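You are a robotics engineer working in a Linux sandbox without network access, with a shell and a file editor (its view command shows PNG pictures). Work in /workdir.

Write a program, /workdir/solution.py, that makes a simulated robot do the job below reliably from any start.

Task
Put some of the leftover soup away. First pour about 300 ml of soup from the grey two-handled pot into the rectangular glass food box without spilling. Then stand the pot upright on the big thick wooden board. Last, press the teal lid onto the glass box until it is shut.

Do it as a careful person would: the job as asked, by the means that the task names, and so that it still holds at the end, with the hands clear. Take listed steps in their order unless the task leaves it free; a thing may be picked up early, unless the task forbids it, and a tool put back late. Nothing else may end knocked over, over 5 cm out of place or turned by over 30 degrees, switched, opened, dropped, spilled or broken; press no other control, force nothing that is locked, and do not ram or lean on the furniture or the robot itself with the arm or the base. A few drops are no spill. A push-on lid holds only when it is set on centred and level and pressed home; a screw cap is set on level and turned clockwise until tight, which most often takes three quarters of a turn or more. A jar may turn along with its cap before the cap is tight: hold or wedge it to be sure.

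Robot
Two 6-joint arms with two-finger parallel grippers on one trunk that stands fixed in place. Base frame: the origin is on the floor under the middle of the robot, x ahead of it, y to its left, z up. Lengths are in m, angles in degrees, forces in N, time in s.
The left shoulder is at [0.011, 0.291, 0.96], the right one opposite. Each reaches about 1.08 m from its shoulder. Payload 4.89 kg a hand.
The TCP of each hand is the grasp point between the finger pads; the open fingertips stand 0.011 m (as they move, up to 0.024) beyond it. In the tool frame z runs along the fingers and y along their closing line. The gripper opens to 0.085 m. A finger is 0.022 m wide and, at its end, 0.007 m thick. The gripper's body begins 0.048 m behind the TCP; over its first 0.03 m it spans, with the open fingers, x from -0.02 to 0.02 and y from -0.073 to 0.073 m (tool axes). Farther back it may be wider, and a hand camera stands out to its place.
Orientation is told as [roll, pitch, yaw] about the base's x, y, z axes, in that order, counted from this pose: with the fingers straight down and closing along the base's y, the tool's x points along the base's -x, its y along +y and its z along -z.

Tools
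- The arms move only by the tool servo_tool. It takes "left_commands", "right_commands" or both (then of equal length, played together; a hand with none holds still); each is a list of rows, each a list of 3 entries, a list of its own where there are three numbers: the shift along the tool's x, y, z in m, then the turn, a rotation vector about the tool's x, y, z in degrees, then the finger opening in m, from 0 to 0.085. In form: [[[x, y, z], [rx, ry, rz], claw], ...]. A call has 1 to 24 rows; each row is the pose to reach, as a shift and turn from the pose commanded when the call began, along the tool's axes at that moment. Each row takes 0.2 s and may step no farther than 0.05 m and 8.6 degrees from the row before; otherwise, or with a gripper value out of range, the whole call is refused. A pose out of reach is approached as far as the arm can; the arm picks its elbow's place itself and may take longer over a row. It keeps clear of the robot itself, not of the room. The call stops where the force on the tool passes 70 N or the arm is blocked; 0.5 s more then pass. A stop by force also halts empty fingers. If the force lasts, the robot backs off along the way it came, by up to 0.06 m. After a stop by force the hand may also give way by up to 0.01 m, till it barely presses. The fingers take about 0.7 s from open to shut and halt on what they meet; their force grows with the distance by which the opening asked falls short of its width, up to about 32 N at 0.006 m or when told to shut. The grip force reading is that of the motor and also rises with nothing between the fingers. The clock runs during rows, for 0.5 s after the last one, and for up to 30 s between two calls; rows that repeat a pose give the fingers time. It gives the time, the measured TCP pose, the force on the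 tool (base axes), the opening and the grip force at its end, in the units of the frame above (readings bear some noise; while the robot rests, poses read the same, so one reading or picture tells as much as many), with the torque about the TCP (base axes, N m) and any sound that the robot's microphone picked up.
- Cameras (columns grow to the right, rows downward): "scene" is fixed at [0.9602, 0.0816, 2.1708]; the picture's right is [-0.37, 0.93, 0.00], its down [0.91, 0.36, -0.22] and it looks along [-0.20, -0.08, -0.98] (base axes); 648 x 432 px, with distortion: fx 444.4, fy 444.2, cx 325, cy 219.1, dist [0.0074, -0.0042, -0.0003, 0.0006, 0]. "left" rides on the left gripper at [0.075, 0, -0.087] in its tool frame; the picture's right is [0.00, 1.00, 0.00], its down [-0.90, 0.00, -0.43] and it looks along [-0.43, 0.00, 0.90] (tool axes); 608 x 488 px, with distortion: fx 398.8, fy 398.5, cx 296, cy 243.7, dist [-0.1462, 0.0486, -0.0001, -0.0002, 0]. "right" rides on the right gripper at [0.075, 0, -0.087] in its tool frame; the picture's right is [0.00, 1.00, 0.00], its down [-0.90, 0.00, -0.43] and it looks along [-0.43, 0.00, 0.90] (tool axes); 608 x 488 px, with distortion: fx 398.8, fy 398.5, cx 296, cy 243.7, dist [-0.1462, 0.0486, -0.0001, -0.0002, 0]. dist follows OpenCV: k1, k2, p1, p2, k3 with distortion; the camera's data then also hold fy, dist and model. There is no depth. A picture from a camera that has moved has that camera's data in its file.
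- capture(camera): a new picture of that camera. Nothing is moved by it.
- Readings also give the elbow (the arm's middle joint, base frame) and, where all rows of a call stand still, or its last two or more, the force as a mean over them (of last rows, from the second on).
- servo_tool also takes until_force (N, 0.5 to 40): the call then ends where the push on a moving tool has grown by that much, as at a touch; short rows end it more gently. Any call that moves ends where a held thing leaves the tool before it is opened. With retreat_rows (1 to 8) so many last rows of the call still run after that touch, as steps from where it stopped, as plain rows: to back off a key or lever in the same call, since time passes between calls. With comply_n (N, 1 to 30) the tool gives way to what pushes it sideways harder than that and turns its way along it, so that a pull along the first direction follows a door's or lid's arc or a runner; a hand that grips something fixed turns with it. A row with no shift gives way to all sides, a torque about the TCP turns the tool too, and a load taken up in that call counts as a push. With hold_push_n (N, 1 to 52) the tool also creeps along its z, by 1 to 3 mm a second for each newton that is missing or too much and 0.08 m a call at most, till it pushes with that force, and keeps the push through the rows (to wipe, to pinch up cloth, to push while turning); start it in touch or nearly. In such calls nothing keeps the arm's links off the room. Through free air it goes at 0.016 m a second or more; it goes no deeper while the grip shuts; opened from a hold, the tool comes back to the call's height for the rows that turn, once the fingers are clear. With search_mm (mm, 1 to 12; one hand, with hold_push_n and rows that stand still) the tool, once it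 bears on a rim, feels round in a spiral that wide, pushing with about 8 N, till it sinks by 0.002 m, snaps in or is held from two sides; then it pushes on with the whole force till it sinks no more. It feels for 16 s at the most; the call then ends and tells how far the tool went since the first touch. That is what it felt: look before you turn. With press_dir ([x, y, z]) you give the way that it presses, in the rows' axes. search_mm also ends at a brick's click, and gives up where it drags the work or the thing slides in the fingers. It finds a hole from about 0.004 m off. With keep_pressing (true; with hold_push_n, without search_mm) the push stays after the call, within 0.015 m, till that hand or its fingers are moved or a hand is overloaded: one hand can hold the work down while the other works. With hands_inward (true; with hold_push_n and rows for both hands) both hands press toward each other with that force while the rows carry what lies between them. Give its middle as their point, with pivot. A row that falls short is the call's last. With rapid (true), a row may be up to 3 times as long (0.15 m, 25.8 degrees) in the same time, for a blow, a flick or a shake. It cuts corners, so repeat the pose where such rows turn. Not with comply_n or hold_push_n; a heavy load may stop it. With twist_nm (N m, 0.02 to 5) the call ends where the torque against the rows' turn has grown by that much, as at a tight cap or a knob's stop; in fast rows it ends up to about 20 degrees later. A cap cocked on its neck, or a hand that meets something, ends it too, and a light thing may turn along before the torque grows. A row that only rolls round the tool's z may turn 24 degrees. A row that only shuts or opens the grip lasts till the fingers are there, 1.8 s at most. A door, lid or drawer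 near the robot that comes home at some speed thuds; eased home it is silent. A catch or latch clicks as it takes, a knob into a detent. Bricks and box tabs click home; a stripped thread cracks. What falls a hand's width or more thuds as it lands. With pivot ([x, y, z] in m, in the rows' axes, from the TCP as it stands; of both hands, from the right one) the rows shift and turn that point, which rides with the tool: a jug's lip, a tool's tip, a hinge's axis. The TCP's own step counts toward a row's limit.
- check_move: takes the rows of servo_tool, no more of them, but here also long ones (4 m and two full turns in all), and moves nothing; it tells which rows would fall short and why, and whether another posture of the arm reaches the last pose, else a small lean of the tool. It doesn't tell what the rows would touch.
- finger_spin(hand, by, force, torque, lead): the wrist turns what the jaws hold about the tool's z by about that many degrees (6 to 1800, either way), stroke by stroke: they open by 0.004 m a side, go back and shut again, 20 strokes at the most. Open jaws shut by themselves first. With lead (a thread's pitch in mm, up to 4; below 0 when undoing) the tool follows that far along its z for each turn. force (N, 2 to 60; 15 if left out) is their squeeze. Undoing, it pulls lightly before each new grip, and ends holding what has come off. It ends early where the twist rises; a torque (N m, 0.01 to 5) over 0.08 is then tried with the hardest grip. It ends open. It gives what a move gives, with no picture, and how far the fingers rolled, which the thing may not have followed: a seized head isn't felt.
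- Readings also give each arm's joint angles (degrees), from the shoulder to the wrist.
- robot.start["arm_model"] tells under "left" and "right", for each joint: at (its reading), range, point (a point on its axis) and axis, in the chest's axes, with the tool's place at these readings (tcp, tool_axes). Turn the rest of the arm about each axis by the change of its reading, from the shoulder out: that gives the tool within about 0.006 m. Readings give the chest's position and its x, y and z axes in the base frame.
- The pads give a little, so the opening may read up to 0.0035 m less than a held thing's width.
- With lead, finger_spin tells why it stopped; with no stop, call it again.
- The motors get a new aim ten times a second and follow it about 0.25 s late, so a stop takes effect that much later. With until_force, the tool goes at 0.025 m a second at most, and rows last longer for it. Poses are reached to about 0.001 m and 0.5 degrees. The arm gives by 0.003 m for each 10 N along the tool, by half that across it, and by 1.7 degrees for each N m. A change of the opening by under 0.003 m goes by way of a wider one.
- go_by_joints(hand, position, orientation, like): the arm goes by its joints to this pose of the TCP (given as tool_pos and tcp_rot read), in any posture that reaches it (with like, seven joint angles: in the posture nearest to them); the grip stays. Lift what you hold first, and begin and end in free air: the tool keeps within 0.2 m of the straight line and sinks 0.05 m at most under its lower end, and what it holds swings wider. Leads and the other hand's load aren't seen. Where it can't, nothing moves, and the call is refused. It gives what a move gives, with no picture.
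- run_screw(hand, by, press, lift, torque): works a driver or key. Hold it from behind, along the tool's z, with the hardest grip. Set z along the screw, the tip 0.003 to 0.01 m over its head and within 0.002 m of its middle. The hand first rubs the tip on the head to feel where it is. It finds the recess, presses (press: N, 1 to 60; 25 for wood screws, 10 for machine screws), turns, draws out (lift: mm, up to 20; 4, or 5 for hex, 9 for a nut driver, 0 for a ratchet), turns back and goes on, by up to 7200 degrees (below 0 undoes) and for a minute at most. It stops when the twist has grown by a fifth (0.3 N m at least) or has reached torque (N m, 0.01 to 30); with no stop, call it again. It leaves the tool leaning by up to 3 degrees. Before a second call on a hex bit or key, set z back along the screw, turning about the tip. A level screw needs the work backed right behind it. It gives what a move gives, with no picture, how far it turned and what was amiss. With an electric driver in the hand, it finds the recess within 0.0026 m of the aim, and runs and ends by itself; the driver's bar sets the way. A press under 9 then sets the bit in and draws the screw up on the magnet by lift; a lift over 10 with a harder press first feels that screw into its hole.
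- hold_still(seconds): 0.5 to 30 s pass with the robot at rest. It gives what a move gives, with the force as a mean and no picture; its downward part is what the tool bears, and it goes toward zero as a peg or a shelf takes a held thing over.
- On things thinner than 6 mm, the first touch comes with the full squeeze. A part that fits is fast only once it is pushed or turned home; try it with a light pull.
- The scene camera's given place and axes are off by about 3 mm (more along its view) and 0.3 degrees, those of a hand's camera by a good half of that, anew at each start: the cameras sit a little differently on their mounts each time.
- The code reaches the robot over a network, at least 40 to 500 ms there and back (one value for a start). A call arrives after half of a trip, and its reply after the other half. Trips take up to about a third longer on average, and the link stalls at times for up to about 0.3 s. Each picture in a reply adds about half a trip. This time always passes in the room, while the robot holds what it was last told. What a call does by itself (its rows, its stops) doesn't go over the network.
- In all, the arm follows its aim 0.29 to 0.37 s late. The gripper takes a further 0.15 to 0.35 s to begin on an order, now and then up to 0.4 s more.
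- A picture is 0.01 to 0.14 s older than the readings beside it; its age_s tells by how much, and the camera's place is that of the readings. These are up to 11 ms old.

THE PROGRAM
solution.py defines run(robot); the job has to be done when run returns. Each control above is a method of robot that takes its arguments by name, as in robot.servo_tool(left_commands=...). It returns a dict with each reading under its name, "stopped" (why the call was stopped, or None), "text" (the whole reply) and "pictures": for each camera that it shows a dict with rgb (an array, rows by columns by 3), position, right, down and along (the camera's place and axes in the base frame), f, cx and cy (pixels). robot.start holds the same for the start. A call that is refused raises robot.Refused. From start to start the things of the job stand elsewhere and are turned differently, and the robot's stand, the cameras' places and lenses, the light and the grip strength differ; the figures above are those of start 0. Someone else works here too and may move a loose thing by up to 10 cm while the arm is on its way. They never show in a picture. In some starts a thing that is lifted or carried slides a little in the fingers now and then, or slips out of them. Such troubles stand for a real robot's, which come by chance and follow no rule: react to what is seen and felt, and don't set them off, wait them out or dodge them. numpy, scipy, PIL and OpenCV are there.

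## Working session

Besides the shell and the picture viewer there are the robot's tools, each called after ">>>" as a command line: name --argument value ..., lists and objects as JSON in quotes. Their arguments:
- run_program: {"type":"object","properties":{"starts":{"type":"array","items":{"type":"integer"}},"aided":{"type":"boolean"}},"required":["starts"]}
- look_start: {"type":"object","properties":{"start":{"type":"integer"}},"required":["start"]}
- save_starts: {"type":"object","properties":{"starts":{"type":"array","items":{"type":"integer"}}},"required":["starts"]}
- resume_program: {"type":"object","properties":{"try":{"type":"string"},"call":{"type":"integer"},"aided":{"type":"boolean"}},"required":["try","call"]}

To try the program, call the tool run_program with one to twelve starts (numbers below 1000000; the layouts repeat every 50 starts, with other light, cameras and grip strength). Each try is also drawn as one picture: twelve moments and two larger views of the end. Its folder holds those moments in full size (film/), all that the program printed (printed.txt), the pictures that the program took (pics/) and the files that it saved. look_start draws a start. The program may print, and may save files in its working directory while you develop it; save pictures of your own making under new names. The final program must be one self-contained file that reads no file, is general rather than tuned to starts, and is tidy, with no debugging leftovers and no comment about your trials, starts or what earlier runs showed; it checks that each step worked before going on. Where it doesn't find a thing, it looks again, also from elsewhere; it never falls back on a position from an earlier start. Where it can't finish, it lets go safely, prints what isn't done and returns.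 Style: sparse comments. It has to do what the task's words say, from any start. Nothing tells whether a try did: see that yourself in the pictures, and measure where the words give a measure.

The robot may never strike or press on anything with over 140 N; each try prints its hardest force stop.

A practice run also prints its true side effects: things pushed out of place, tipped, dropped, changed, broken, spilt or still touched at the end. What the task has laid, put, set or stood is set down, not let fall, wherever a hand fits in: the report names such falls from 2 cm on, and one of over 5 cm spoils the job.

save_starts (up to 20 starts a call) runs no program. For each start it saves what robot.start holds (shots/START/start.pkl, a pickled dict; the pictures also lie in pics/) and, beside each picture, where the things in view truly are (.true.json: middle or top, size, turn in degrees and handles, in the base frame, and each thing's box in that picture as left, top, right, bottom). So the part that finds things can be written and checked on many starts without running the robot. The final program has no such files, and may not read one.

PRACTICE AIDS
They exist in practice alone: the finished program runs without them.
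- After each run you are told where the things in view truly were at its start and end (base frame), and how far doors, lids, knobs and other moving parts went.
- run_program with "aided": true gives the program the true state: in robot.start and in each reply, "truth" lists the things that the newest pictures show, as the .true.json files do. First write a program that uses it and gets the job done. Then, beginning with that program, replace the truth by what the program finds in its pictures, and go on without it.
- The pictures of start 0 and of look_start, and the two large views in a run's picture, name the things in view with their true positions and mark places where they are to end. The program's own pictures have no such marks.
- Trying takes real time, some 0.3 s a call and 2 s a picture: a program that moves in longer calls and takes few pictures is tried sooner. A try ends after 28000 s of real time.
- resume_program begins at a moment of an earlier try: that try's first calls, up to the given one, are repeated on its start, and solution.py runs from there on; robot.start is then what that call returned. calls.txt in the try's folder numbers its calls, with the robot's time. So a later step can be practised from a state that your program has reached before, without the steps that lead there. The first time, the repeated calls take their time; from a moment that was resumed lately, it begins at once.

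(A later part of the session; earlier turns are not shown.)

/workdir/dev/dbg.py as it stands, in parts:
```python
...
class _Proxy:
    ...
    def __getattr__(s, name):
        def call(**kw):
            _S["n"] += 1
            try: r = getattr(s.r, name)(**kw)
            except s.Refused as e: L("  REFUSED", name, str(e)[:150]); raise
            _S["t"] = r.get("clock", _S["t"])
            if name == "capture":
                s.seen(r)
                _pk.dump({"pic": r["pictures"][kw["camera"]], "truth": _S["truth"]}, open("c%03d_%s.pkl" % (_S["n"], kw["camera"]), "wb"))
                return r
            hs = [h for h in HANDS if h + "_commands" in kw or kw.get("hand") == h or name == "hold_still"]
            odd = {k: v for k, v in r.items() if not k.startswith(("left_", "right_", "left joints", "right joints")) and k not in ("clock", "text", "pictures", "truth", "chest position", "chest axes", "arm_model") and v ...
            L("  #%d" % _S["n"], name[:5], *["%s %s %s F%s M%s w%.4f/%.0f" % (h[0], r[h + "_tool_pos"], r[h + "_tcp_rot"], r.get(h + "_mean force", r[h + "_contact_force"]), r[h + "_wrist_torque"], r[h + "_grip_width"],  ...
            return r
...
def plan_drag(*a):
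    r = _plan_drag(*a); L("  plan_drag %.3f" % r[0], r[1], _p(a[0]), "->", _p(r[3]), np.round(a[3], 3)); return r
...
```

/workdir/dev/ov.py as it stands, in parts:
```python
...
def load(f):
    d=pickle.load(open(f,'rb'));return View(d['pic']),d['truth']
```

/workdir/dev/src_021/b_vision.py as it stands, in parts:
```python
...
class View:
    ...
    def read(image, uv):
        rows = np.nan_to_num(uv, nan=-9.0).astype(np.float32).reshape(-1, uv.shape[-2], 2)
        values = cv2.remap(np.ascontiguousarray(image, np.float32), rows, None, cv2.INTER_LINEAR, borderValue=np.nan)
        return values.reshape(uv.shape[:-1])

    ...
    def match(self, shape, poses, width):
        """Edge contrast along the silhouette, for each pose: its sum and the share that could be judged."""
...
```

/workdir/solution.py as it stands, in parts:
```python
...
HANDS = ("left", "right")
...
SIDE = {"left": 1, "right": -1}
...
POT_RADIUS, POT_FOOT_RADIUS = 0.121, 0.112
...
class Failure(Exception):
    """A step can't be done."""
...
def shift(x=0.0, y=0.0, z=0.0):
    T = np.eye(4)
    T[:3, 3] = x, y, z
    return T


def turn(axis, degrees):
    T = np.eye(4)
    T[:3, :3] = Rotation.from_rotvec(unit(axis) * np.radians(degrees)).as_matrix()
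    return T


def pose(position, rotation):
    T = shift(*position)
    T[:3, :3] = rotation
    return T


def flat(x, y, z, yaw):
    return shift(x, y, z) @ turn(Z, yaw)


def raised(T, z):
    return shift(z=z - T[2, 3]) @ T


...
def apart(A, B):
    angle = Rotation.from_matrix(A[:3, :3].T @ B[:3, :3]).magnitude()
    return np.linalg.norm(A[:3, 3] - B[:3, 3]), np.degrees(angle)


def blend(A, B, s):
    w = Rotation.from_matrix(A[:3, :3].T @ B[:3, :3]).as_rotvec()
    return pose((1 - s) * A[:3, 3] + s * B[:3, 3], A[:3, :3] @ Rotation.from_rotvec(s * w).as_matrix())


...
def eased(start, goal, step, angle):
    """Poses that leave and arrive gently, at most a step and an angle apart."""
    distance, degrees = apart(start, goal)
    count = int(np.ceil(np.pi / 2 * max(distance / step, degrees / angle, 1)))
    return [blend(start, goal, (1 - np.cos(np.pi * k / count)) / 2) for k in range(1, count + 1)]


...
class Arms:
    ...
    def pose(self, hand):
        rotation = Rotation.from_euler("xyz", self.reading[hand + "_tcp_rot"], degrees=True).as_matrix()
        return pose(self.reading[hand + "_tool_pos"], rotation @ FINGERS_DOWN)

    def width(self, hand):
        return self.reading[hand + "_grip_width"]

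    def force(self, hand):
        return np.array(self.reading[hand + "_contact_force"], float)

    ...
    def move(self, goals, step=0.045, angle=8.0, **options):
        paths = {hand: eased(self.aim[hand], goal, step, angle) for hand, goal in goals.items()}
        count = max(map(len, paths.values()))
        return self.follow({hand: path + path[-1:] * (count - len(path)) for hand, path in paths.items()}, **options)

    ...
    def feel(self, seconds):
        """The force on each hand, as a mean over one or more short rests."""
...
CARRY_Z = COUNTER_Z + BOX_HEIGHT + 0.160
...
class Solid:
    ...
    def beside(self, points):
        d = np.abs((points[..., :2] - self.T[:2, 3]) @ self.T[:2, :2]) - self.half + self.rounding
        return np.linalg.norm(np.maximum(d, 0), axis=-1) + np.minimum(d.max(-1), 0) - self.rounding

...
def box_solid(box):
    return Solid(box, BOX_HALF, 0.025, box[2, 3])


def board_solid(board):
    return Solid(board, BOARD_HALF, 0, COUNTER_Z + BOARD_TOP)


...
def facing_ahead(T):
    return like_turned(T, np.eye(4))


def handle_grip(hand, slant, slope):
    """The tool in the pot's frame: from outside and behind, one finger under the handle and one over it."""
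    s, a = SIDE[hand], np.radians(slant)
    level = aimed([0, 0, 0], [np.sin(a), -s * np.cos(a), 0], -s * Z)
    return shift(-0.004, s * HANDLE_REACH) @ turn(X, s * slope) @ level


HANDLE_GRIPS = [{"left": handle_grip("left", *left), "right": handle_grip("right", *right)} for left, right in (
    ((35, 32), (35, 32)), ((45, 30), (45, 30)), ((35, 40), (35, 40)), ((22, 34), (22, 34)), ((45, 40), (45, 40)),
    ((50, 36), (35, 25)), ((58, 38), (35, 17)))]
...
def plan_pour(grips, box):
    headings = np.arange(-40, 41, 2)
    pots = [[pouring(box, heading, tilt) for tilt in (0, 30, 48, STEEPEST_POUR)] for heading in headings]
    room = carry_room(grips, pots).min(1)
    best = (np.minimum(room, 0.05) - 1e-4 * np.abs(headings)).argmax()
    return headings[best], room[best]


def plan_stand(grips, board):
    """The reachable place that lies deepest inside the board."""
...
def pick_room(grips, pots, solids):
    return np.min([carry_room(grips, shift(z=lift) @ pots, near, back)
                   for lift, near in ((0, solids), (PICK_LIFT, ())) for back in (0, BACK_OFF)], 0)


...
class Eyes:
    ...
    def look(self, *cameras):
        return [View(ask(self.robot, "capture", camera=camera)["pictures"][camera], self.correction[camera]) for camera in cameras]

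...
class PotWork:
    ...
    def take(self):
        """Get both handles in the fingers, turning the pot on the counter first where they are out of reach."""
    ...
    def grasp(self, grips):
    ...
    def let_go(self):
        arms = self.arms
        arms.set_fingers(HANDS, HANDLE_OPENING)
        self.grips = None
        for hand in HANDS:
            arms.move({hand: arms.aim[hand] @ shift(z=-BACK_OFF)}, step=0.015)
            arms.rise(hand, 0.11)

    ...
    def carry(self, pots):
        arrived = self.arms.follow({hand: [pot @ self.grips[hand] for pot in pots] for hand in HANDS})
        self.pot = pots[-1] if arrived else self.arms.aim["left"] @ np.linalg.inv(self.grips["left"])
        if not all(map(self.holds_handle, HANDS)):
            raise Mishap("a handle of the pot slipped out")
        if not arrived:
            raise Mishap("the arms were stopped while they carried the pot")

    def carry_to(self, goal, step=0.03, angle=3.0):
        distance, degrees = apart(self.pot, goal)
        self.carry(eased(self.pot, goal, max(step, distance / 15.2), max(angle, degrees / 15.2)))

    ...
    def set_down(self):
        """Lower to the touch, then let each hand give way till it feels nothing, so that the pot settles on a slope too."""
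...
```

>>> run_program --starts '[408,132,224,234]' --aided true

```text
start 408: the program ran to its end; ended at 1788 s after 965 calls; force stops 0; side effects: spilled 19 ml or g; something was spilt; picture: runs/024_start408/film.png
truly, at the start (base frame, m): enamel pot middle [0.734, -0.08, 0.969], turned -14.0 degrees; glass food box middle [0.748, 0.225, 0.95], turned -11.0 degrees; pastry board middle [0.897, -0.446, 0.93], turned -180.0 degrees; box lid middle [0.62, 0.4, 0.925], turned 180.0 degrees
truly, at the end (base frame, m): enamel pot middle [0.688, -0.002, 0.969], turned -50.0 degrees; glass food box middle [0.748, 0.225, 0.95], turned -11.0 degrees; pastry board middle [0.897, -0.446, 0.93], turned -180.0 degrees; box lid middle [0.62, 0.4, 0.925], turned 180.0 degrees
13
  level My 0.07 0.10 Fy 7.3 w 12.1 11.8 G 22 tilt 1 rel [  4.7  -2.  -43.1]
  38 My -0.36 -0.22 Fy 10.8 w 12.1 11.8 G 22 tilt 37 rel [  7.3  -4.1 -44. ]
  tw 1 My -0.37 -0.20 Fy 10.6 w 12.3 11.8 G 22 tilt 36 rel [  8.3  -4.1 -44. ]
  tw 2 My -0.34 -0.17 Fy 10.8 w 13.3 11.8 G 21 tilt 35 rel [  8.   -4.1 -44.2]
  tw 3 My -0.35 -0.16 Fy 11.8 w 13.6 11.8 G 22 tilt 34 rel [  9.3  -4.2 -44.1]
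  tw 4 My -0.32 -0.16 Fy 13.1 w 14.0 11.8 G 22 tilt 33 rel [  9.4  -4.1 -44.2]
  tw -1 My -0.11 -0.43 Fy 14.0 w 11.9 11.8 G 22 tilt 37 rel [  8.3  -4.9 -44. ]
  tw -2 My 0.01 -0.60 Fy 13.2 w 11.9 11.8 G 22 tilt 37 rel [  8.2  -5.2 -44.1]
  tw -3 My 0.07 -0.63 Fy 12.2 w 11.9 11.8 G 22 tilt 38 rel [  8.2  -5.  -43.9]
  tw -4 My 0.10 -0.67 Fy 12.7 w 11.9 12.4 G 22 tilt 38 rel [  7.8  -4.6 -44.2]
variant (45, 30, -0.01, 0) room 0.013
  level My 0.06 0.22 Fy 7.2 w 12.0 11.8 G 22 tilt 1 rel [  8.5  -2.7 -41. ]
  38 My -0.40 -0.00 Fy 8.1 w 12.0 11.8 G 22 tilt 36 rel [ 11.   -2.4 -40.6]
  tw 1 My -0.54 0.13 Fy 8.2 w 12.0 12.8 G 22 tilt 37 rel [ 11.4  -1.6 -40.9]
  tw 2 My -0.59 0.20 Fy 7.3 w 12.2 12.8 G 22 tilt 36 rel [ 11.3  -1.6 -40.5]
  tw 3 My -0.56 0.19 Fy 8.2 w 13.6 12.8 G 22 tilt 35 rel [ 12.3  -2.1 -41.2]
  tw 4 My -0.55 0.20 Fy 7.9 w 14.4 12.8 G 22 tilt 34 rel [ 14.   -1.7 -40.8]
  tw -1 My -0.08 -0.27 Fy 9.1 w 12.1 12.0 G 21 tilt 36 rel [ 12.6  -2.6 -40.7]
  tw -2 My 0.04 -0.41 Fy 8.8 w 12.1 12.2 G 22 tilt 36 rel [ 12.8  -1.6 -40.6]
  tw -3 My 0.07 -0.42 Fy 7.6 w 12.1 13.4 G 22 tilt 35 rel [ 14.1  -2.3 -40.9]
  tw -4 My 0.05 -0.37 Fy 6.6 w 12.1 13.6 G 22 tilt 34 rel [ 15.   -2.4 -40.2]
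variant (35, 32, -0.004, 0) room 0.029
  level My 0.15 0.03 Fy 10.4 w 12.2 11.4 G 22 tilt 1 rel [  4.1  -2.5 -41.2]
  38 My -0.29 -0.28 Fy 8.2 w 12.2 11.4 G 22 tilt 37 rel [  5.2  -3.1 -41.6]
  tw 1 My -0.56 -0.02 Fy 9.9 w 12.2 11.4 G 22 tilt 37 rel [  5.2  -2.8 -41.6]
  tw 2 My -0.57 0.02 Fy 8.8 w 12.8 11.4 G 22 tilt 36 rel [  6.   -2.6 -40.7]
  tw 3 My -0.55 0.02 Fy 8.2 w 13.7 11.4 G 22 tilt 35 rel [  6.3  -3.2 -40.8]
  tw 4 My -0.55 0.06 Fy 8.0 w 13.9 11.4 G 22 tilt 34 rel [  7.4  -3.3 -40.9]
  tw -1 My -0.03 -0.52 Fy 8.5 w 12.0 11.4 G 22 tilt 37 rel [  6.6  -3.7 -41.5]
  tw -2 My 0.03 -0.53 Fy 8.4 w 12.0 11.8 G 22 tilt 37 rel [  7.4  -3.3 -40.8]
  tw -3 My 0.04 -0.52 Fy 8.5 w 12.0 12.7 G 22 tilt 36 rel [  8.2  -3.5 -40.8]
  tw -4 My -0.02 -0.43 Fy 8.2 w 12.0 13.5 G 22 tilt 35 rel [  8.9  -3.3 -40.9]
Not done: pour the soup, stand the pot on the board, shut the box (experiment over).

start 132: the program ran to its end; ended at 1041 s after 595 calls; force stops 0; side effects: none; picture: runs/024_start132/film.png
truly, at the start (base frame, m): enamel pot middle [0.708, -0.118, 0.969], turned 166.0 degrees; glass food box middle [0.657, 0.15, 0.95], turned 180.0 degrees; pastry board middle [0.898, -0.496, 0.93], turned -180.0 degrees; box lid middle [0.62, 0.35, 0.925], turned -180.0 degrees
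truly, at the end (base frame, m): enamel pot middle [0.73, -0.054, 0.969], turned -48.0 degrees; glass food box middle [0.657, 0.15, 0.95], turned 180.0 degrees; pastry board middle [0.898, -0.496, 0.93], turned -180.0 degrees; box lid middle [0.62, 0.35, 0.925], turned -180.0 degrees
 room 0.010
  level My 0.17 0.06 Fy 7.6 w 12.1 11.8 G 21 tilt 1 rel [  6.6  -1.5 -42.4]
  38 My -0.31 -0.21 Fy 6.9 w 12.1 11.8 G 21 tilt 37 rel [  7.6  -1.5 -41.7]
  tw 1 My -0.55 0.02 Fy 8.0 w 12.1 11.8 G 21 tilt 37 rel [  7.7  -1.  -42.8]
  tw 2 My -0.54 0.02 Fy 7.2 w 13.0 11.8 G 20 tilt 36 rel [  9.   -1.4 -42.4]
  tw 3 My -0.53 0.03 Fy 7.2 w 13.6 11.8 G 21 tilt 36 rel [  9.6  -1.8 -42.5]
  tw 4 My -0.45 0.04 Fy 8.2 w 14.4 11.8 G 20 tilt 35 rel [ 11.   -1.6 -42. ]
  tw -1 My -0.13 -0.36 Fy 11.0 w 11.9 11.8 G 20 tilt 38 rel [ 10.   -1.9 -43.1]
  tw -2 My 0.10 -0.57 Fy 11.1 w 11.9 11.8 G 21 tilt 38 rel [ 10.   -2.1 -43.2]
  tw -3 My 0.13 -0.56 Fy 11.6 w 11.9 12.8 G 21 tilt 37 rel [ 10.9  -1.9 -43. ]
  tw -4 My 0.07 -0.50 Fy 11.4 w 11.9 13.7 G 20 tilt 36 rel [ 11.7  -2.4 -42.6]
variant (45, 30, -0.01, 0) room 0.010
  level My 0.21 0.14 Fy 3.8 w 12.6 11.8 G 20 tilt 0 rel [ 10.9  -0.3 -40. ]
  38 My -0.15 -0.20 Fy 3.6 w 12.0 11.8 G 21 tilt 36 rel [ 11.7  -0.2 -39.2]
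  tw 1 My -0.36 0.03 Fy 4.0 w 12.4 11.8 G 21 tilt 36 rel [ 11.9   0.2 -39.2]
  tw 2 My -0.35 0.03 Fy 5.0 w 12.8 11.8 G 21 tilt 35 rel [ 13.1  -0.4 -39.5]
  tw 3 My -0.38 0.07 Fy 4.8 w 13.5 11.8 G 21 tilt 34 rel [ 13.4   0.1 -39.5]
  tw 4 My -0.37 0.15 Fy 3.7 w 13.7 11.8 G 21 tilt 34 rel [ 18.4  -0.8 -39. ]
  tw -1 My 0.29 -0.40 Fy 6.3 w 14.3 12.2 G 21 tilt 34 rel [ 21.6  -1.3 -39.6]
  tw -2 My 0.29 -0.37 Fy 4.7 w 14.3 12.6 G 21 tilt 34 rel [ 21.4  -1.2 -39.1]
  tw -3 My 0.28 -0.37 Fy 4.9 w 14.5 13.1 G 21 tilt 33 rel [ 22.6  -1.4 -39.5]
  tw -4 My 0.29 -0.34 Fy 6.0 w 14.5 13.7 G 21 tilt 33 rel [ 22.7  -1.3 -39.9]
variant (35, 32, -0.004, 0) room 0.010
  level My 0.30 -0.18 Fy 1.1 w 11.7 11.5 G 21 tilt 1 rel [  3.1   0.5 -39.7]
  38 My -0.11 -0.42 Fy 3.7 w 11.7 12.3 G 21 tilt 37 rel [  5.8   1.7 -39.9]
  tw 1 My -0.18 -0.34 Fy 4.8 w 11.7 11.9 G 21 tilt 37 rel [  6.5   1.8 -40. ]
  tw 2 My -0.41 -0.10 Fy 3.1 w 11.7 11.5 G 20 tilt 37 rel [  6.3   1.7 -39.7]
  tw 3 My -0.51 0.00 Fy 3.8 w 12.3 11.5 G 20 tilt 36 rel [  7.    1.7 -39.5]
  tw 4 My -0.54 0.02 Fy 5.4 w 13.2 11.5 G 21 tilt 36 rel [  7.1   1.4 -40. ]
  tw -1 My -0.06 -0.41 Fy 5.6 w 11.7 12.8 G 21 tilt 36 rel [  8.4   1.7 -39.7]
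  tw -2 My -0.05 -0.39 Fy 5.4 w 11.7 13.6 G 21 tilt 35 rel [  9.2   1.5 -39.6]
  tw -3 My 0.01 -0.38 Fy 5.7 w 11.7 14.3 G 21 tilt 34 rel [ 10.7   1.8 -39.8]
  tw -4 My 0.09 -0.42 Fy 4.9 w 11.7 14.2 G 20 tilt 33 rel [ 11.9   1.9 -39.6]
Not done: pour the soup, stand the pot on the board, shut the box (experiment over).

start 224: the program ran to its end; ended at 838 s after 581 calls; force stops 0; side effects: none; picture: runs/024_start224/film.png
truly, at the start (base frame, m): enamel pot middle [0.768, -0.109, 0.969], turned -178.0 degrees; glass food box middle [0.854, 0.152, 0.95], turned -29.0 degrees; pastry board middle [0.918, -0.446, 0.93], turned 180.0 degrees
truly, at the end (base frame, m): enamel pot middle [0.684, -0.004, 0.969], turned 129.0 degrees; glass food box middle [0.854, 0.152, 0.95], turned -29.0 degrees; pastry board middle [0.918, -0.446, 0.93], turned 180.0 degrees; box lid middle [0.67, 0.4, 0.925], turned 180.0 degrees
3
  level My 0.01 0.17 Fy 13.8 w 11.9 12.5 G 21 tilt 2 rel [  6.7  -4.7 -44.3]
  38 My -0.26 -0.28 Fy 14.9 w 11.9 12.5 G 22 tilt 36 rel [  8.2  -5.3 -44.2]
  tw 1 My -0.33 -0.20 Fy 14.4 w 12.1 12.5 G 22 tilt 35 rel [  8.2  -5.4 -43.9]
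  tw 2 My -0.36 -0.22 Fy 14.8 w 12.8 12.5 G 22 tilt 35 rel [  8.9  -4.6 -44.7]
  tw 3 My -0.37 -0.13 Fy 15.1 w 13.7 12.5 G 22 tilt 33 rel [  9.5  -4.8 -44. ]
  tw 4 My -0.36 -0.12 Fy 15.3 w 13.7 12.5 G 22 tilt 33 rel [  9.8  -4.5 -44.8]
  tw -1 My -0.04 -0.54 Fy 15.7 w 11.9 12.5 G 22 tilt 36 rel [  8.2  -5.1 -44.3]
  tw -2 My 0.06 -0.62 Fy 15.9 w 11.9 12.5 G 22 tilt 36 rel [  8.3  -5.5 -43.8]
  tw -3 My 0.14 -0.70 Fy 14.4 w 11.9 12.5 G 22 tilt 37 rel [  8.5  -5.3 -44.1]
  tw -4 My 0.18 -0.72 Fy 15.0 w 11.9 12.5 G 22 tilt 37 rel [  7.6  -4.7 -44.5]
variant (45, 30, -0.01, 0) room 0.023
  level My 0.15 0.12 Fy 9.0 w 12.0 11.9 G 22 tilt 1 rel [ 10.1  -4.  -41.6]
  38 My -0.25 -0.17 Fy 9.9 w 12.0 11.9 G 22 tilt 36 rel [ 10.7  -3.9 -41.1]
  tw 1 My -0.59 0.18 Fy 10.0 w 12.0 11.9 G 22 tilt 36 rel [ 10.8  -3.5 -40.9]
  tw 2 My -0.64 0.23 Fy 9.9 w 12.8 11.9 G 22 tilt 36 rel [ 11.8  -4.  -41.2]
  tw 3 My -0.63 0.22 Fy 10.0 w 13.6 11.9 G 22 tilt 35 rel [ 12.   -3.  -41.2]
  tw 4 My -0.59 0.23 Fy 7.8 w 14.8 11.9 G 22 tilt 34 rel [ 12.   -3.6 -41.1]
  tw -1 My -0.04 -0.37 Fy 9.6 w 11.9 11.9 G 22 tilt 37 rel [ 10.9  -3.6 -40.8]
  tw -2 My 0.15 -0.55 Fy 8.4 w 11.9 11.9 G 22 tilt 37 rel [ 10.9  -4.3 -40.9]
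  tw -3 My 0.20 -0.59 Fy 9.6 w 11.9 12.2 G 22 tilt 36 rel [ 11.4  -3.9 -40.5]
  tw -4 My 0.21 -0.59 Fy 9.7 w 11.9 13.4 G 22 tilt 35 rel [ 11.8  -4.  -40.2]
variant (35, 32, -0.004, 0) room 0.029
  level My 0.12 -0.01 Fy 6.8 w 11.7 11.5 G 22 tilt 1 rel [  4.1   2.7 -41.1]
  38 My -0.23 -0.33 Fy 6.0 w 11.7 12.2 G 21 tilt 36 rel [  4.7   2.1 -40.7]
  tw 1 My -0.52 -0.06 Fy 6.5 w 11.7 11.6 G 22 tilt 36 rel [  4.5   2.  -40.9]
  tw 2 My -0.60 0.05 Fy 5.9 w 12.3 11.6 G 22 tilt 36 rel [  4.6   2.5 -41. ]
  tw 3 My -0.63 0.12 Fy 6.2 w 12.5 11.6 G 22 tilt 36 rel [  5.6   2.7 -40.3]
  tw 4 My -0.61 0.09 Fy 4.9 w 13.7 11.6 G 22 tilt 35 rel [  6.2   2.8 -40.8]
  tw -1 My 0.05 -0.58 Fy 5.7 w 11.7 11.9 G 22 tilt 36 rel [  5.6   2.6 -40.5]
  tw -2 My 0.09 -0.60 Fy 7.2 w 11.7 13.0 G 22 tilt 36 rel [  5.7   2.5 -40.9]
  tw -3 My 0.07 -0.60 Fy 5.9 w 11.7 13.4 G 22 tilt 35 rel [  6.4   1.7 -40.6]
  tw -4 My 0.10 -0.59 Fy 6.9 w 11.7 14.5 G 22 tilt 34 rel [  6.9   2.6 -40.5]
Not done: pour the soup, stand the pot on the board, shut the box (experiment over).

start 234: the program ran to its end; ended at 861 s after 575 calls; force stops 0; side effects: none; picture: runs/024_start234/film.png
truly, at the start (base frame, m): enamel pot middle [0.699, -0.13, 0.969], turned 180.0 degrees; glass food box middle [0.827, 0.118, 0.95], turned -177.0 degrees; pastry board middle [0.9, -0.496, 0.93], turned -180.0 degrees
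truly, at the end (base frame, m): enamel pot middle [0.686, -0.113, 0.969], turned 81.0 degrees; glass food box middle [0.827, 0.118, 0.95], turned -177.0 degrees; pastry board middle [0.9, -0.496, 0.93], turned -180.0 degrees; box lid middle [0.62, 0.35, 0.925], turned 180.0 degrees
0
  level My 0.07 0.14 Fy 16.3 w 12.1 12.3 G 21 tilt 2 rel [  6.8  -6.7 -44.5]
  38 My -0.27 -0.20 Fy 14.9 w 12.2 12.3 G 21 tilt 35 rel [ 10.1  -5.1 -43.8]
  tw 1 My -0.29 -0.17 Fy 15.5 w 12.8 12.3 G 21 tilt 34 rel [ 11.3  -5.5 -44. ]
  tw 2 My -0.30 -0.15 Fy 15.5 w 13.0 12.3 G 20 tilt 34 rel [ 11.5  -5.4 -44.4]
  tw 3 My -0.32 -0.10 Fy 15.4 w 13.7 12.3 G 21 tilt 33 rel [ 12.3  -5.5 -43.4]
  tw 4 My -0.30 -0.08 Fy 16.4 w 13.9 12.3 G 21 tilt 31 rel [ 13.1  -4.9 -43.4]
  tw -1 My -0.14 -0.33 Fy 16.7 w 11.9 12.3 G 21 tilt 36 rel [ 11.3  -6.3 -44.7]
  tw -2 My -0.03 -0.43 Fy 15.6 w 11.9 12.3 G 21 tilt 36 rel [ 10.8  -5.8 -44.7]
  tw -3 My 0.06 -0.53 Fy 16.0 w 11.9 12.3 G 20 tilt 36 rel [ 10.6  -5.8 -44.5]
  tw -4 My 0.13 -0.61 Fy 15.7 w 11.9 12.3 G 21 tilt 37 rel [ 10.8  -6.1 -44.3]
variant (45, 30, -0.01, 0) room 0.009
  level My 0.19 0.10 Fy 8.8 w 12.0 12.4 G 20 tilt 1 rel [ 10.9  -1.9 -41.3]
  38 My -0.20 -0.21 Fy 5.6 w 12.0 11.8 G 21 tilt 36 rel [ 10.7  -2.7 -40.6]
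  tw 1 My -0.54 0.16 Fy 7.4 w 12.0 11.8 G 21 tilt 36 rel [ 11.2  -2.3 -40.2]
  tw 2 My -0.63 0.26 Fy 6.2 w 12.8 11.9 G 21 tilt 35 rel [ 11.6  -1.6 -40.7]
  tw 3 My -0.60 0.22 Fy 7.1 w 13.5 11.9 G 21 tilt 34 rel [ 12.8  -1.7 -40.7]
  tw 4 My -0.59 0.28 Fy 6.1 w 14.5 11.9 G 20 tilt 33 rel [ 12.9  -1.8 -40.6]
  tw -1 My 0.11 -0.48 Fy 8.4 w 12.0 12.0 G 21 tilt 37 rel [ 11.7  -2.4 -40.8]
  tw -2 My 0.23 -0.59 Fy 6.6 w 12.0 12.6 G 21 tilt 36 rel [ 12.5  -2.3 -40.2]
  tw -3 My 0.24 -0.59 Fy 6.6 w 12.0 12.9 G 20 tilt 35 rel [ 12.8  -2.3 -40.3]
  tw -4 My 0.24 -0.53 Fy 7.3 w 12.0 14.2 G 21 tilt 34 rel [ 14.   -2.3 -40.3]
variant (35, 32, -0.004, 0) room 0.015
  level My 0.11 0.04 Fy 10.2 w 11.5 12.0 G 21 tilt 2 rel [  3.7   5.8 -41.6]
  38 My -0.22 -0.35 Fy 10.0 w 11.5 12.0 G 21 tilt 36 rel [  4.5   5.6 -41.6]
  tw 1 My -0.46 -0.15 Fy 9.4 w 11.5 12.0 G 21 tilt 37 rel [  4.6   5.7 -41.7]
  tw 2 My -0.55 0.00 Fy 9.4 w 11.8 12.0 G 21 tilt 36 rel [  5.3   5.9 -41.2]
  tw 3 My -0.59 0.04 Fy 8.9 w 12.6 12.0 G 20 tilt 36 rel [  5.5   6.  -41.3]
  tw 4 My -0.54 0.04 Fy 8.8 w 13.1 12.0 G 21 tilt 35 rel [  6.7   6.1 -41.5]
  tw -1 My 0.02 -0.55 Fy 9.5 w 11.7 12.8 G 21 tilt 36 rel [  5.6   4.8 -41.6]
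  tw -2 My -0.01 -0.50 Fy 9.8 w 11.7 13.9 G 21 tilt 35 rel [  6.5   4.5 -40.9]
  tw -3 My 0.02 -0.53 Fy 9.2 w 11.7 14.0 G 21 tilt 34 rel [  6.5   5.3 -41.1]
  tw -4 My 0.04 -0.53 Fy 7.3 w 11.7 14.6 G 21 tilt 34 rel [  8.2   4.7 -41.5]
Not done: pour the soup, stand the pot on the board, shut the box (experiment over).
```

```bash
cd /workdir; for s in 408 132 224 234; do echo == $s; python - $s <<'E'
import sys,re
t=open('runs/024_start%s/printed.txt'%sys.argv[1]).read()
for b in t.split('variant ')[1:]:
    L=b.split('\n');R={}
    for l in L[1:]:
        m=re.match(r'\s+(level|38|tw -?\d) My (\S+) (\S+) Fy (\S+) w (\S+) (\S+) G \d+ tilt (\d+) rel \[\s*(\S+)\s+(\S+)\s+([-\d.]+)',l)
        if m: R[m[1]]=list(map(float,m.groups()[1:]))
    if len(R)<10: print(L[0],'--',len(R)); continue
    print('%-36s'%L[0],'38: %.2f'%(R['38'][0]+R['38'][1]),'L',[R['tw %d'%k][0] for k in (1,2,3,4)],'R',[R['tw -%d'%k][1] for k in (1,2,3,4)],'Fy',R['38'][2],'rel',R['level'][6:],'slide %.1f'%(R['tw -4'][6]-R['38'][6]))
E
done; grep -n -E "Trouble" runs/024_start*/printed.txt
```

```text
== 408
(50, 32, -0.008, 0) room 0.026       38: -0.47 L [-0.53, -0.53, -0.47, -0.46] R [-0.52, -0.58, -0.59, -0.57] Fy 6.0 rel [7.4, 1.3, -40.1] slide 4.7
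(55, 32, -0.006, -0.003) room 0.014  38: -0.51 L [-0.59, -0.57, -0.57, -0.52] R [-0.5, -0.61, -0.59, -0.57] Fy 10.8 rel [8.3, 0.4, -42.2] slide 3.5
(50, 40, -0.008, 0) room 0.014       38: -0.57 L [-0.47, -0.24, -0.35, -0.34] R [-0.3, -0.28, -0.32, -0.32] Fy 12.2 rel [4.4, 8.3, -43.0] slide 7.6
(60, 40, -0.004, -0.003) room 0.013 -- 0
(50, 32, -0.008, 0) room 0.026       38: -0.57 L [-0.54, -0.52, -0.49, -0.46] R [-0.53, -0.53, -0.49, -0.53] Fy 9.7 rel [4.8, 6.1, -41.2] slide 4.9
(55, 32, -0.006, -0.003) room 0.014  38: -0.48 L [-0.46, -0.53, -0.53, -0.49] R [-0.51, -0.5, -0.51, -0.49] Fy 11.1 rel [8.4, 4.5, -42.7] slide 2.8
(50, 40, -0.008, 0) room 0.014       38: -0.49 L [-0.63, -0.58, -0.52, -0.53] R [-0.33, -0.47, -0.48, -0.48] Fy 7.5 rel [7.7, -0.1, -39.8] slide 3.3
(60, 40, -0.004, -0.003) room 0.013  38: -0.58 L [-0.37, -0.34, -0.35, -0.32] R [-0.43, -0.6, -0.63, -0.67] Fy 10.8 rel [4.7, -2.0, -43.1] slide 0.5
(45, 30, -0.01, 0) room 0.013        38: -0.40 L [-0.54, -0.59, -0.56, -0.55] R [-0.27, -0.41, -0.42, -0.37] Fy 8.1 rel [8.5, -2.7, -41.0] slide 4.0
(35, 32, -0.004, 0) room 0.029       38: -0.57 L [-0.56, -0.57, -0.55, -0.55] R [-0.52, -0.53, -0.52, -0.43] Fy 8.2 rel [4.1, -2.5, -41.2] slide 3.7
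== 132
(50, 32, -0.008, 0) room 0.008       38: -0.52 L [-0.41, -0.55, -0.52, -0.49] R [-0.48, -0.47, -0.46, -0.47] Fy 8.5 rel [6.3, 6.3, -41.5] slide 4.4
(55, 32, -0.006, -0.003) room 0.007  38: -0.46 L [-0.54, -0.56, -0.55, -0.49] R [-0.44, -0.55, -0.48, -0.41] Fy 3.2 rel [8.1, 1.5, -40.2] slide 6.5
(50, 40, -0.008, 0) room 0.008       38: -0.57 L [-0.46, -0.4, -0.38, -0.35] R [-0.45, -0.39, -0.38, -0.37] Fy 14.2 rel [6.3, 5.5, -43.9] slide 6.0
(60, 40, -0.004, -0.003) room 0.010  38: -0.52 L [-0.55, -0.54, -0.53, -0.45] R [-0.36, -0.57, -0.56, -0.5] Fy 6.9 rel [6.6, -1.5, -42.4] slide 4.1
(45, 30, -0.01, 0) room 0.010        38: -0.35 L [-0.36, -0.35, -0.38, -0.37] R [-0.4, -0.37, -0.37, -0.34] Fy 3.6 rel [10.9, -0.3, -40.0] slide 11.0
(35, 32, -0.004, 0) room 0.010       38: -0.53 L [-0.18, -0.41, -0.51, -0.54] R [-0.41, -0.39, -0.38, -0.42] Fy 3.7 rel [3.1, 0.5, -39.7] slide 6.1
== 224
(50, 32, -0.008, 0) room 0.027       38: -0.49 L [-0.61, -0.61, -0.61, -0.58] R [-0.37, -0.55, -0.63, -0.6] Fy 10.1 rel [8.1, -5.3, -42.3] slide 0.8
(55, 32, -0.006, -0.003) room 0.022  38: -0.41 L [-0.59, -0.83, -0.71, -0.69] R [-0.55, -0.83, -0.78, -0.62] Fy 3.6 rel [9.6, -0.9, -41.3] slide 2.1
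(50, 40, -0.008, 0) room 0.022       38: -0.47 L [-0.39, -0.4, -0.4, -0.44] R [-0.26, -0.43, -0.52, -0.55] Fy 13.3 rel [8.1, -6.6, -43.8] slide 1.7
(60, 40, -0.004, -0.003) room 0.023  38: -0.54 L [-0.33, -0.36, -0.37, -0.36] R [-0.54, -0.62, -0.7, -0.72] Fy 14.9 rel [6.7, -4.7, -44.3] slide -0.6
(45, 30, -0.01, 0) room 0.023        38: -0.42 L [-0.59, -0.64, -0.63, -0.59] R [-0.37, -0.55, -0.59, -0.59] Fy 9.9 rel [10.1, -4.0, -41.6] slide 1.1
(35, 32, -0.004, 0) room 0.029       38: -0.56 L [-0.52, -0.6, -0.63, -0.61] R [-0.58, -0.6, -0.6, -0.59] Fy 6.0 rel [4.1, 2.7, -41.1] slide 2.2
== 234
(50, 32, -0.008, 0) room 0.009       38: -0.47 L [-0.47, -0.65, -0.63, -0.59] R [-0.55, -0.5, -0.52, -0.52] Fy 12.2 rel [8.0, 4.7, -41.4] slide 2.9
(55, 32, -0.006, -0.003) room 0.006  38: -0.43 L [-0.65, -0.71, -0.67, -0.63] R [-0.44, -0.74, -0.66, -0.59] Fy 6.1 rel [10.3, 1.2, -40.8] slide 3.0
(50, 40, -0.008, 0) room 0.006       38: -0.39 L [-0.14, -0.22, -0.29, -0.24] R [-0.26, -0.27, -0.27, -0.27] Fy 14.2 rel [7.8, 8.4, -44.2] slide 4.5
(60, 40, -0.004, -0.003) room 0.010  38: -0.47 L [-0.29, -0.3, -0.32, -0.3] R [-0.33, -0.43, -0.53, -0.61] Fy 14.9 rel [6.8, -6.7, -44.5] slide 0.7
(45, 30, -0.01, 0) room 0.009        38: -0.41 L [-0.54, -0.63, -0.6, -0.59] R [-0.48, -0.59, -0.59, -0.53] Fy 5.6 rel [10.9, -1.9, -41.3] slide 3.3
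(35, 32, -0.004, 0) room 0.015       38: -0.57 L [-0.46, -0.55, -0.59, -0.54] R [-0.55, -0.5, -0.53, -0.53] Fy 10.0 rel [3.7, 5.8, -41.6] slide 3.7
runs/024_start408/printed.txt:35:Trouble: a handle of the pot slipped out
```

```bash
cd /workdir && tail -qn1 runs/024_start*/log.txt; cat > dev/cap.py <<'E'


# ---- experiment: torque that each handle grip holds
def _hg(hand, slant, slope, gx, zc):
    return shift(gx + 0.004) @ handle_grip(hand, slant, slope) @ shift(z=-zc)
_ALL = [(35, 32, -0.002, 0), (50, 32, -0.002, 0), (56, 32, -0.001, 0.002), (50, 32, 0.003, 0), (56, 32, 0.004, 0.002), (56, 32, -0.001, -0.003)]
_BOX = [(0.748, 0.225), (0.71, 0.22), (0.657, 0.15), (0.84, 0.21), (0.854, 0.152), (0.827, 0.118), (0.76, 0.27), (0.81, 0.17)]
_ORDER = [(1, 2, 4), (5, 3, 0), (2, 4, 1), (3, 5, 0), (4, 1, 5), (2, 0, 3), (5, 2, 3), (1, 4, 0)]
def _truth(self):
    self.eyes.look("scene"); return _S["truth"]["enamel pot"]
def _report(self, tag, where=False):
    a = self.arms; M = []
    for _ in range(2):
        a.feel(0.5); M.append([np.r_[a.reading[h + "_wrist_torque"], a.force(h)] for h in HANDS])
    M = np.mean(M, 0); R = self.pot[:3, :3]; extra = ""
    if where:
        t = _truth(self); mid = np.mean([a.pose(h)[:3, 3] for h in HANDS], 0)
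        zc = np.mean([self.grips[h][0, 3] for h in HANDS]) - _V[2]
        extra = "tilt %d rel %s" % (t["tilt"], np.round(1000 * ((np.array(t["centre"]) - mid) @ R + [zc, 0, 0]), 1))
    print(tag, "My %.2f %.2f" % tuple(M[:, :3] @ R[:, 1]), "Fy %.1f" % (M[0, 3:] @ R[:, 1]), "w %.1f %.1f" % tuple(1000 * a.width(h) for h in HANDS),
          "G %.0f" % a.reading["left_grip_force"], extra, flush=True)
def _carry_to(self, goal, step=0.012, angle=1.5):
    start = self.pot; distance, degrees = apart(start, goal)
    legs = int(max(distance / step, degrees / angle) / 15.2) + 1
    for k in range(1, legs + 1):
        self.carry(eased(self.pot, blend(start, goal, k / legs), step, angle))
PotWork.carry_to = _carry_to
_grasp = PotWork.grasp
def _grasp2(self, grips):
    ok = _grasp(self, grips)
    if ok: self.grips = {h: shift(y=-SIDE[h] * 0.0025) @ grips[h] for h in HANDS}
    return ok
PotWork.grasp = _grasp2
def run(robot):
    global _V
    arms = Arms(robot); eyes = Eyes(robot, arms); self = PotWork(arms, eyes)
    b = np.array(_S["truth"]["glass food box"]["centre"][:2])
    order = _ORDER[np.linalg.norm(np.array(_BOX) - b, axis=1).argmin()]
    P = np.array([flat(x, y, 1.008, w) for x in np.arange(0.68, 0.781, 0.02) for y in np.arange(-0.12, 0.01, 0.02) for w in range(-20, 41, 10)])
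    try:
        for n, k in enumerate(order):
            _V = v = _ALL[k]; g = {h: _hg(h, *v) for h in HANDS}
            print("variant", v)
            if n == 0:
                HANDLE_GRIPS[:] = [g]; self.take()
                solids = [box_solid(self.box), board_solid(self.board)]
                P = P[np.min([s.beside(P[:, :3, 3]) for s in solids], 0) > POT_RADIUS + 0.012]
            else:
                room = np.minimum(np.minimum(pick_room(g, P, solids), pick_room(self.grips, P, solids)), 0.012) - 1e-4 * np.abs(P[:, 1, 0])
                if room.max() < 0.001: print("no room"); continue
                T = P[room.argmax()]
                self.carry_to(raised(T, CARRY_Z), 0.03, 3); self.carry_to(shift(z=0.008) @ T, 0.02); self.set_down(); self.let_go()
                for h in HANDS: arms.aim[h] = arms.pose(h)
                t = _truth(self); self.pot = facing_ahead(flat(*t["centre"][:2], 1.008, t["yaw"] - 90))
                self.is_still_there = lambda *a: True
                if not self.grasp(g): raise Failure("no grasp")
            self.carry_to(raised(self.pot, CARRY_Z))
            up = flat(0.72, 0.06, CARRY_Z + 0.02, 0)
            self.carry_to(up)
            tilted = up @ turn(Y, 36)
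            self.carry_to(tilted, angle=2.5); _report(self, "  36", True)
            for tw in (1.5, 3, -1.5, -3, 0):
                arms.move({h: tilted @ shift(v[2]) @ turn(Y, SIDE[h] * tw) @ shift(-v[2]) @ self.grips[h] for h in HANDS}, angle=1.5)
                if tw: _report(self, "  tw %.1f" % tw, tw == -3)
            self.carry_to(up, angle=2.5)
    except Failure as e: print("failure", e)
E
cat src/*.py dev/cap.py dev/dbg.py > solution.py; sed -i 's/_pk.dump({"pic"/0 and _pk.dump({"pic"/' solution.py; python -c "import solution"; rm -f log.txt
cat > dev/tg2.py <<'E'
exec(open('dev/tp.py').read().split("if __name__")[0])
import pickle as pk
W=pk.load(open('dev/worlds.pkl','rb'))
def hg(hand,slant,slope,gx=-0.001): return shift(gx+0.004)@handle_grip(hand,slant,slope)
for a,s in ((50,32),(56,32)):
  HANDLE_GRIPS[:]=[{h:hg(h,a,s) for h in HANDS}];g=HANDLE_GRIPS[0];o=[]
  for i in (8,31,32,23,24,34,37,20):
    pot,box,board,edge=W[i];so=[box_solid(box),board_solid(board)]
    later=[min(plan_pour(g,box)[1],plan_stand(g,board)[1])]
    w,h,tools,res=plan_drag(pot,so,edge,later)
    o.append('%d: %.0f %.0f>%.0f'%(i,1000*later[0],1000*pick_room(g,pot,so),1000*pick_room(g,res,so)))
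  print(a,s,*o,sep=' | ')
print([np.round(W[i][1][:2,3],3).tolist() for i in (8,31,32,23,24,34,37,20)])
E
python dev/tg2.py
```

```text
1040.6 end, real 2780 s
 838.3 end, real 2430 s
 861.2 end, real 2475 s
1787.3 end, real 5067 s
50 | 32 | 8: 12 -113>27 | 31: 12 -168>7 | 32: 12 -86>14 | 23: 12 -227>8 | 24: 12 -231>8 | 34: 12 -185>8 | 37: 12 -95>26 | 20: 12 -149>8
56 | 32 | 8: 12 -83>18 | 31: 12 -142>-6 | 32: 12 -57>13 | 23: 12 -198>-4 | 24: 12 -200>-1 | 34: 12 -153>12 | 37: 12 -60>15 | 20: 12 -124>3
[[0.748, 0.225], [0.709, 0.222], [0.657, 0.15], [0.839, 0.212], [0.854, 0.152], [0.827, 0.118], [0.763, 0.269], [0.808, 0.169]]
```

```bash
cd /workdir && sed -i 's/(56, 32,/(56, 36,/g' dev/cap.py && sed -i 's/(56,32)/(56,36)/' dev/tg2.py && python dev/tg2.py | head -2 && cat src/*.py dev/cap.py dev/dbg.py > solution.py; sed -i 's/_pk.dump({"pic"/0 and _pk.dump({"pic"/' solution.py; python -c "import solution"; rm -f log.txt; grep -n "_ALL =" solution.py
```

```text
50 | 32 | 8: 12 -113>27 | 31: 12 -168>7 | 32: 12 -86>14 | 23: 12 -227>8 | 24: 12 -231>8 | 34: 12 -185>8 | 37: 12 -95>26 | 20: 12 -149>8
56 | 36 | 8: 12 -73>19 | 31: 12 -133>0 | 32: 12 -48>13 | 23: 12 -187>5 | 24: 12 -190>7 | 34: 12 -143>8 | 37: 12 -49>24 | 20: 12 -116>5
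1213:_ALL = [(35, 32, -0.002, 0), (50, 32, -0.002, 0), (56, 36, -0.001, 0.002), (50, 32, 0.003, 0), (56, 36, 0.004, 0.002), (56, 36, -0.001, -0.003)]
```

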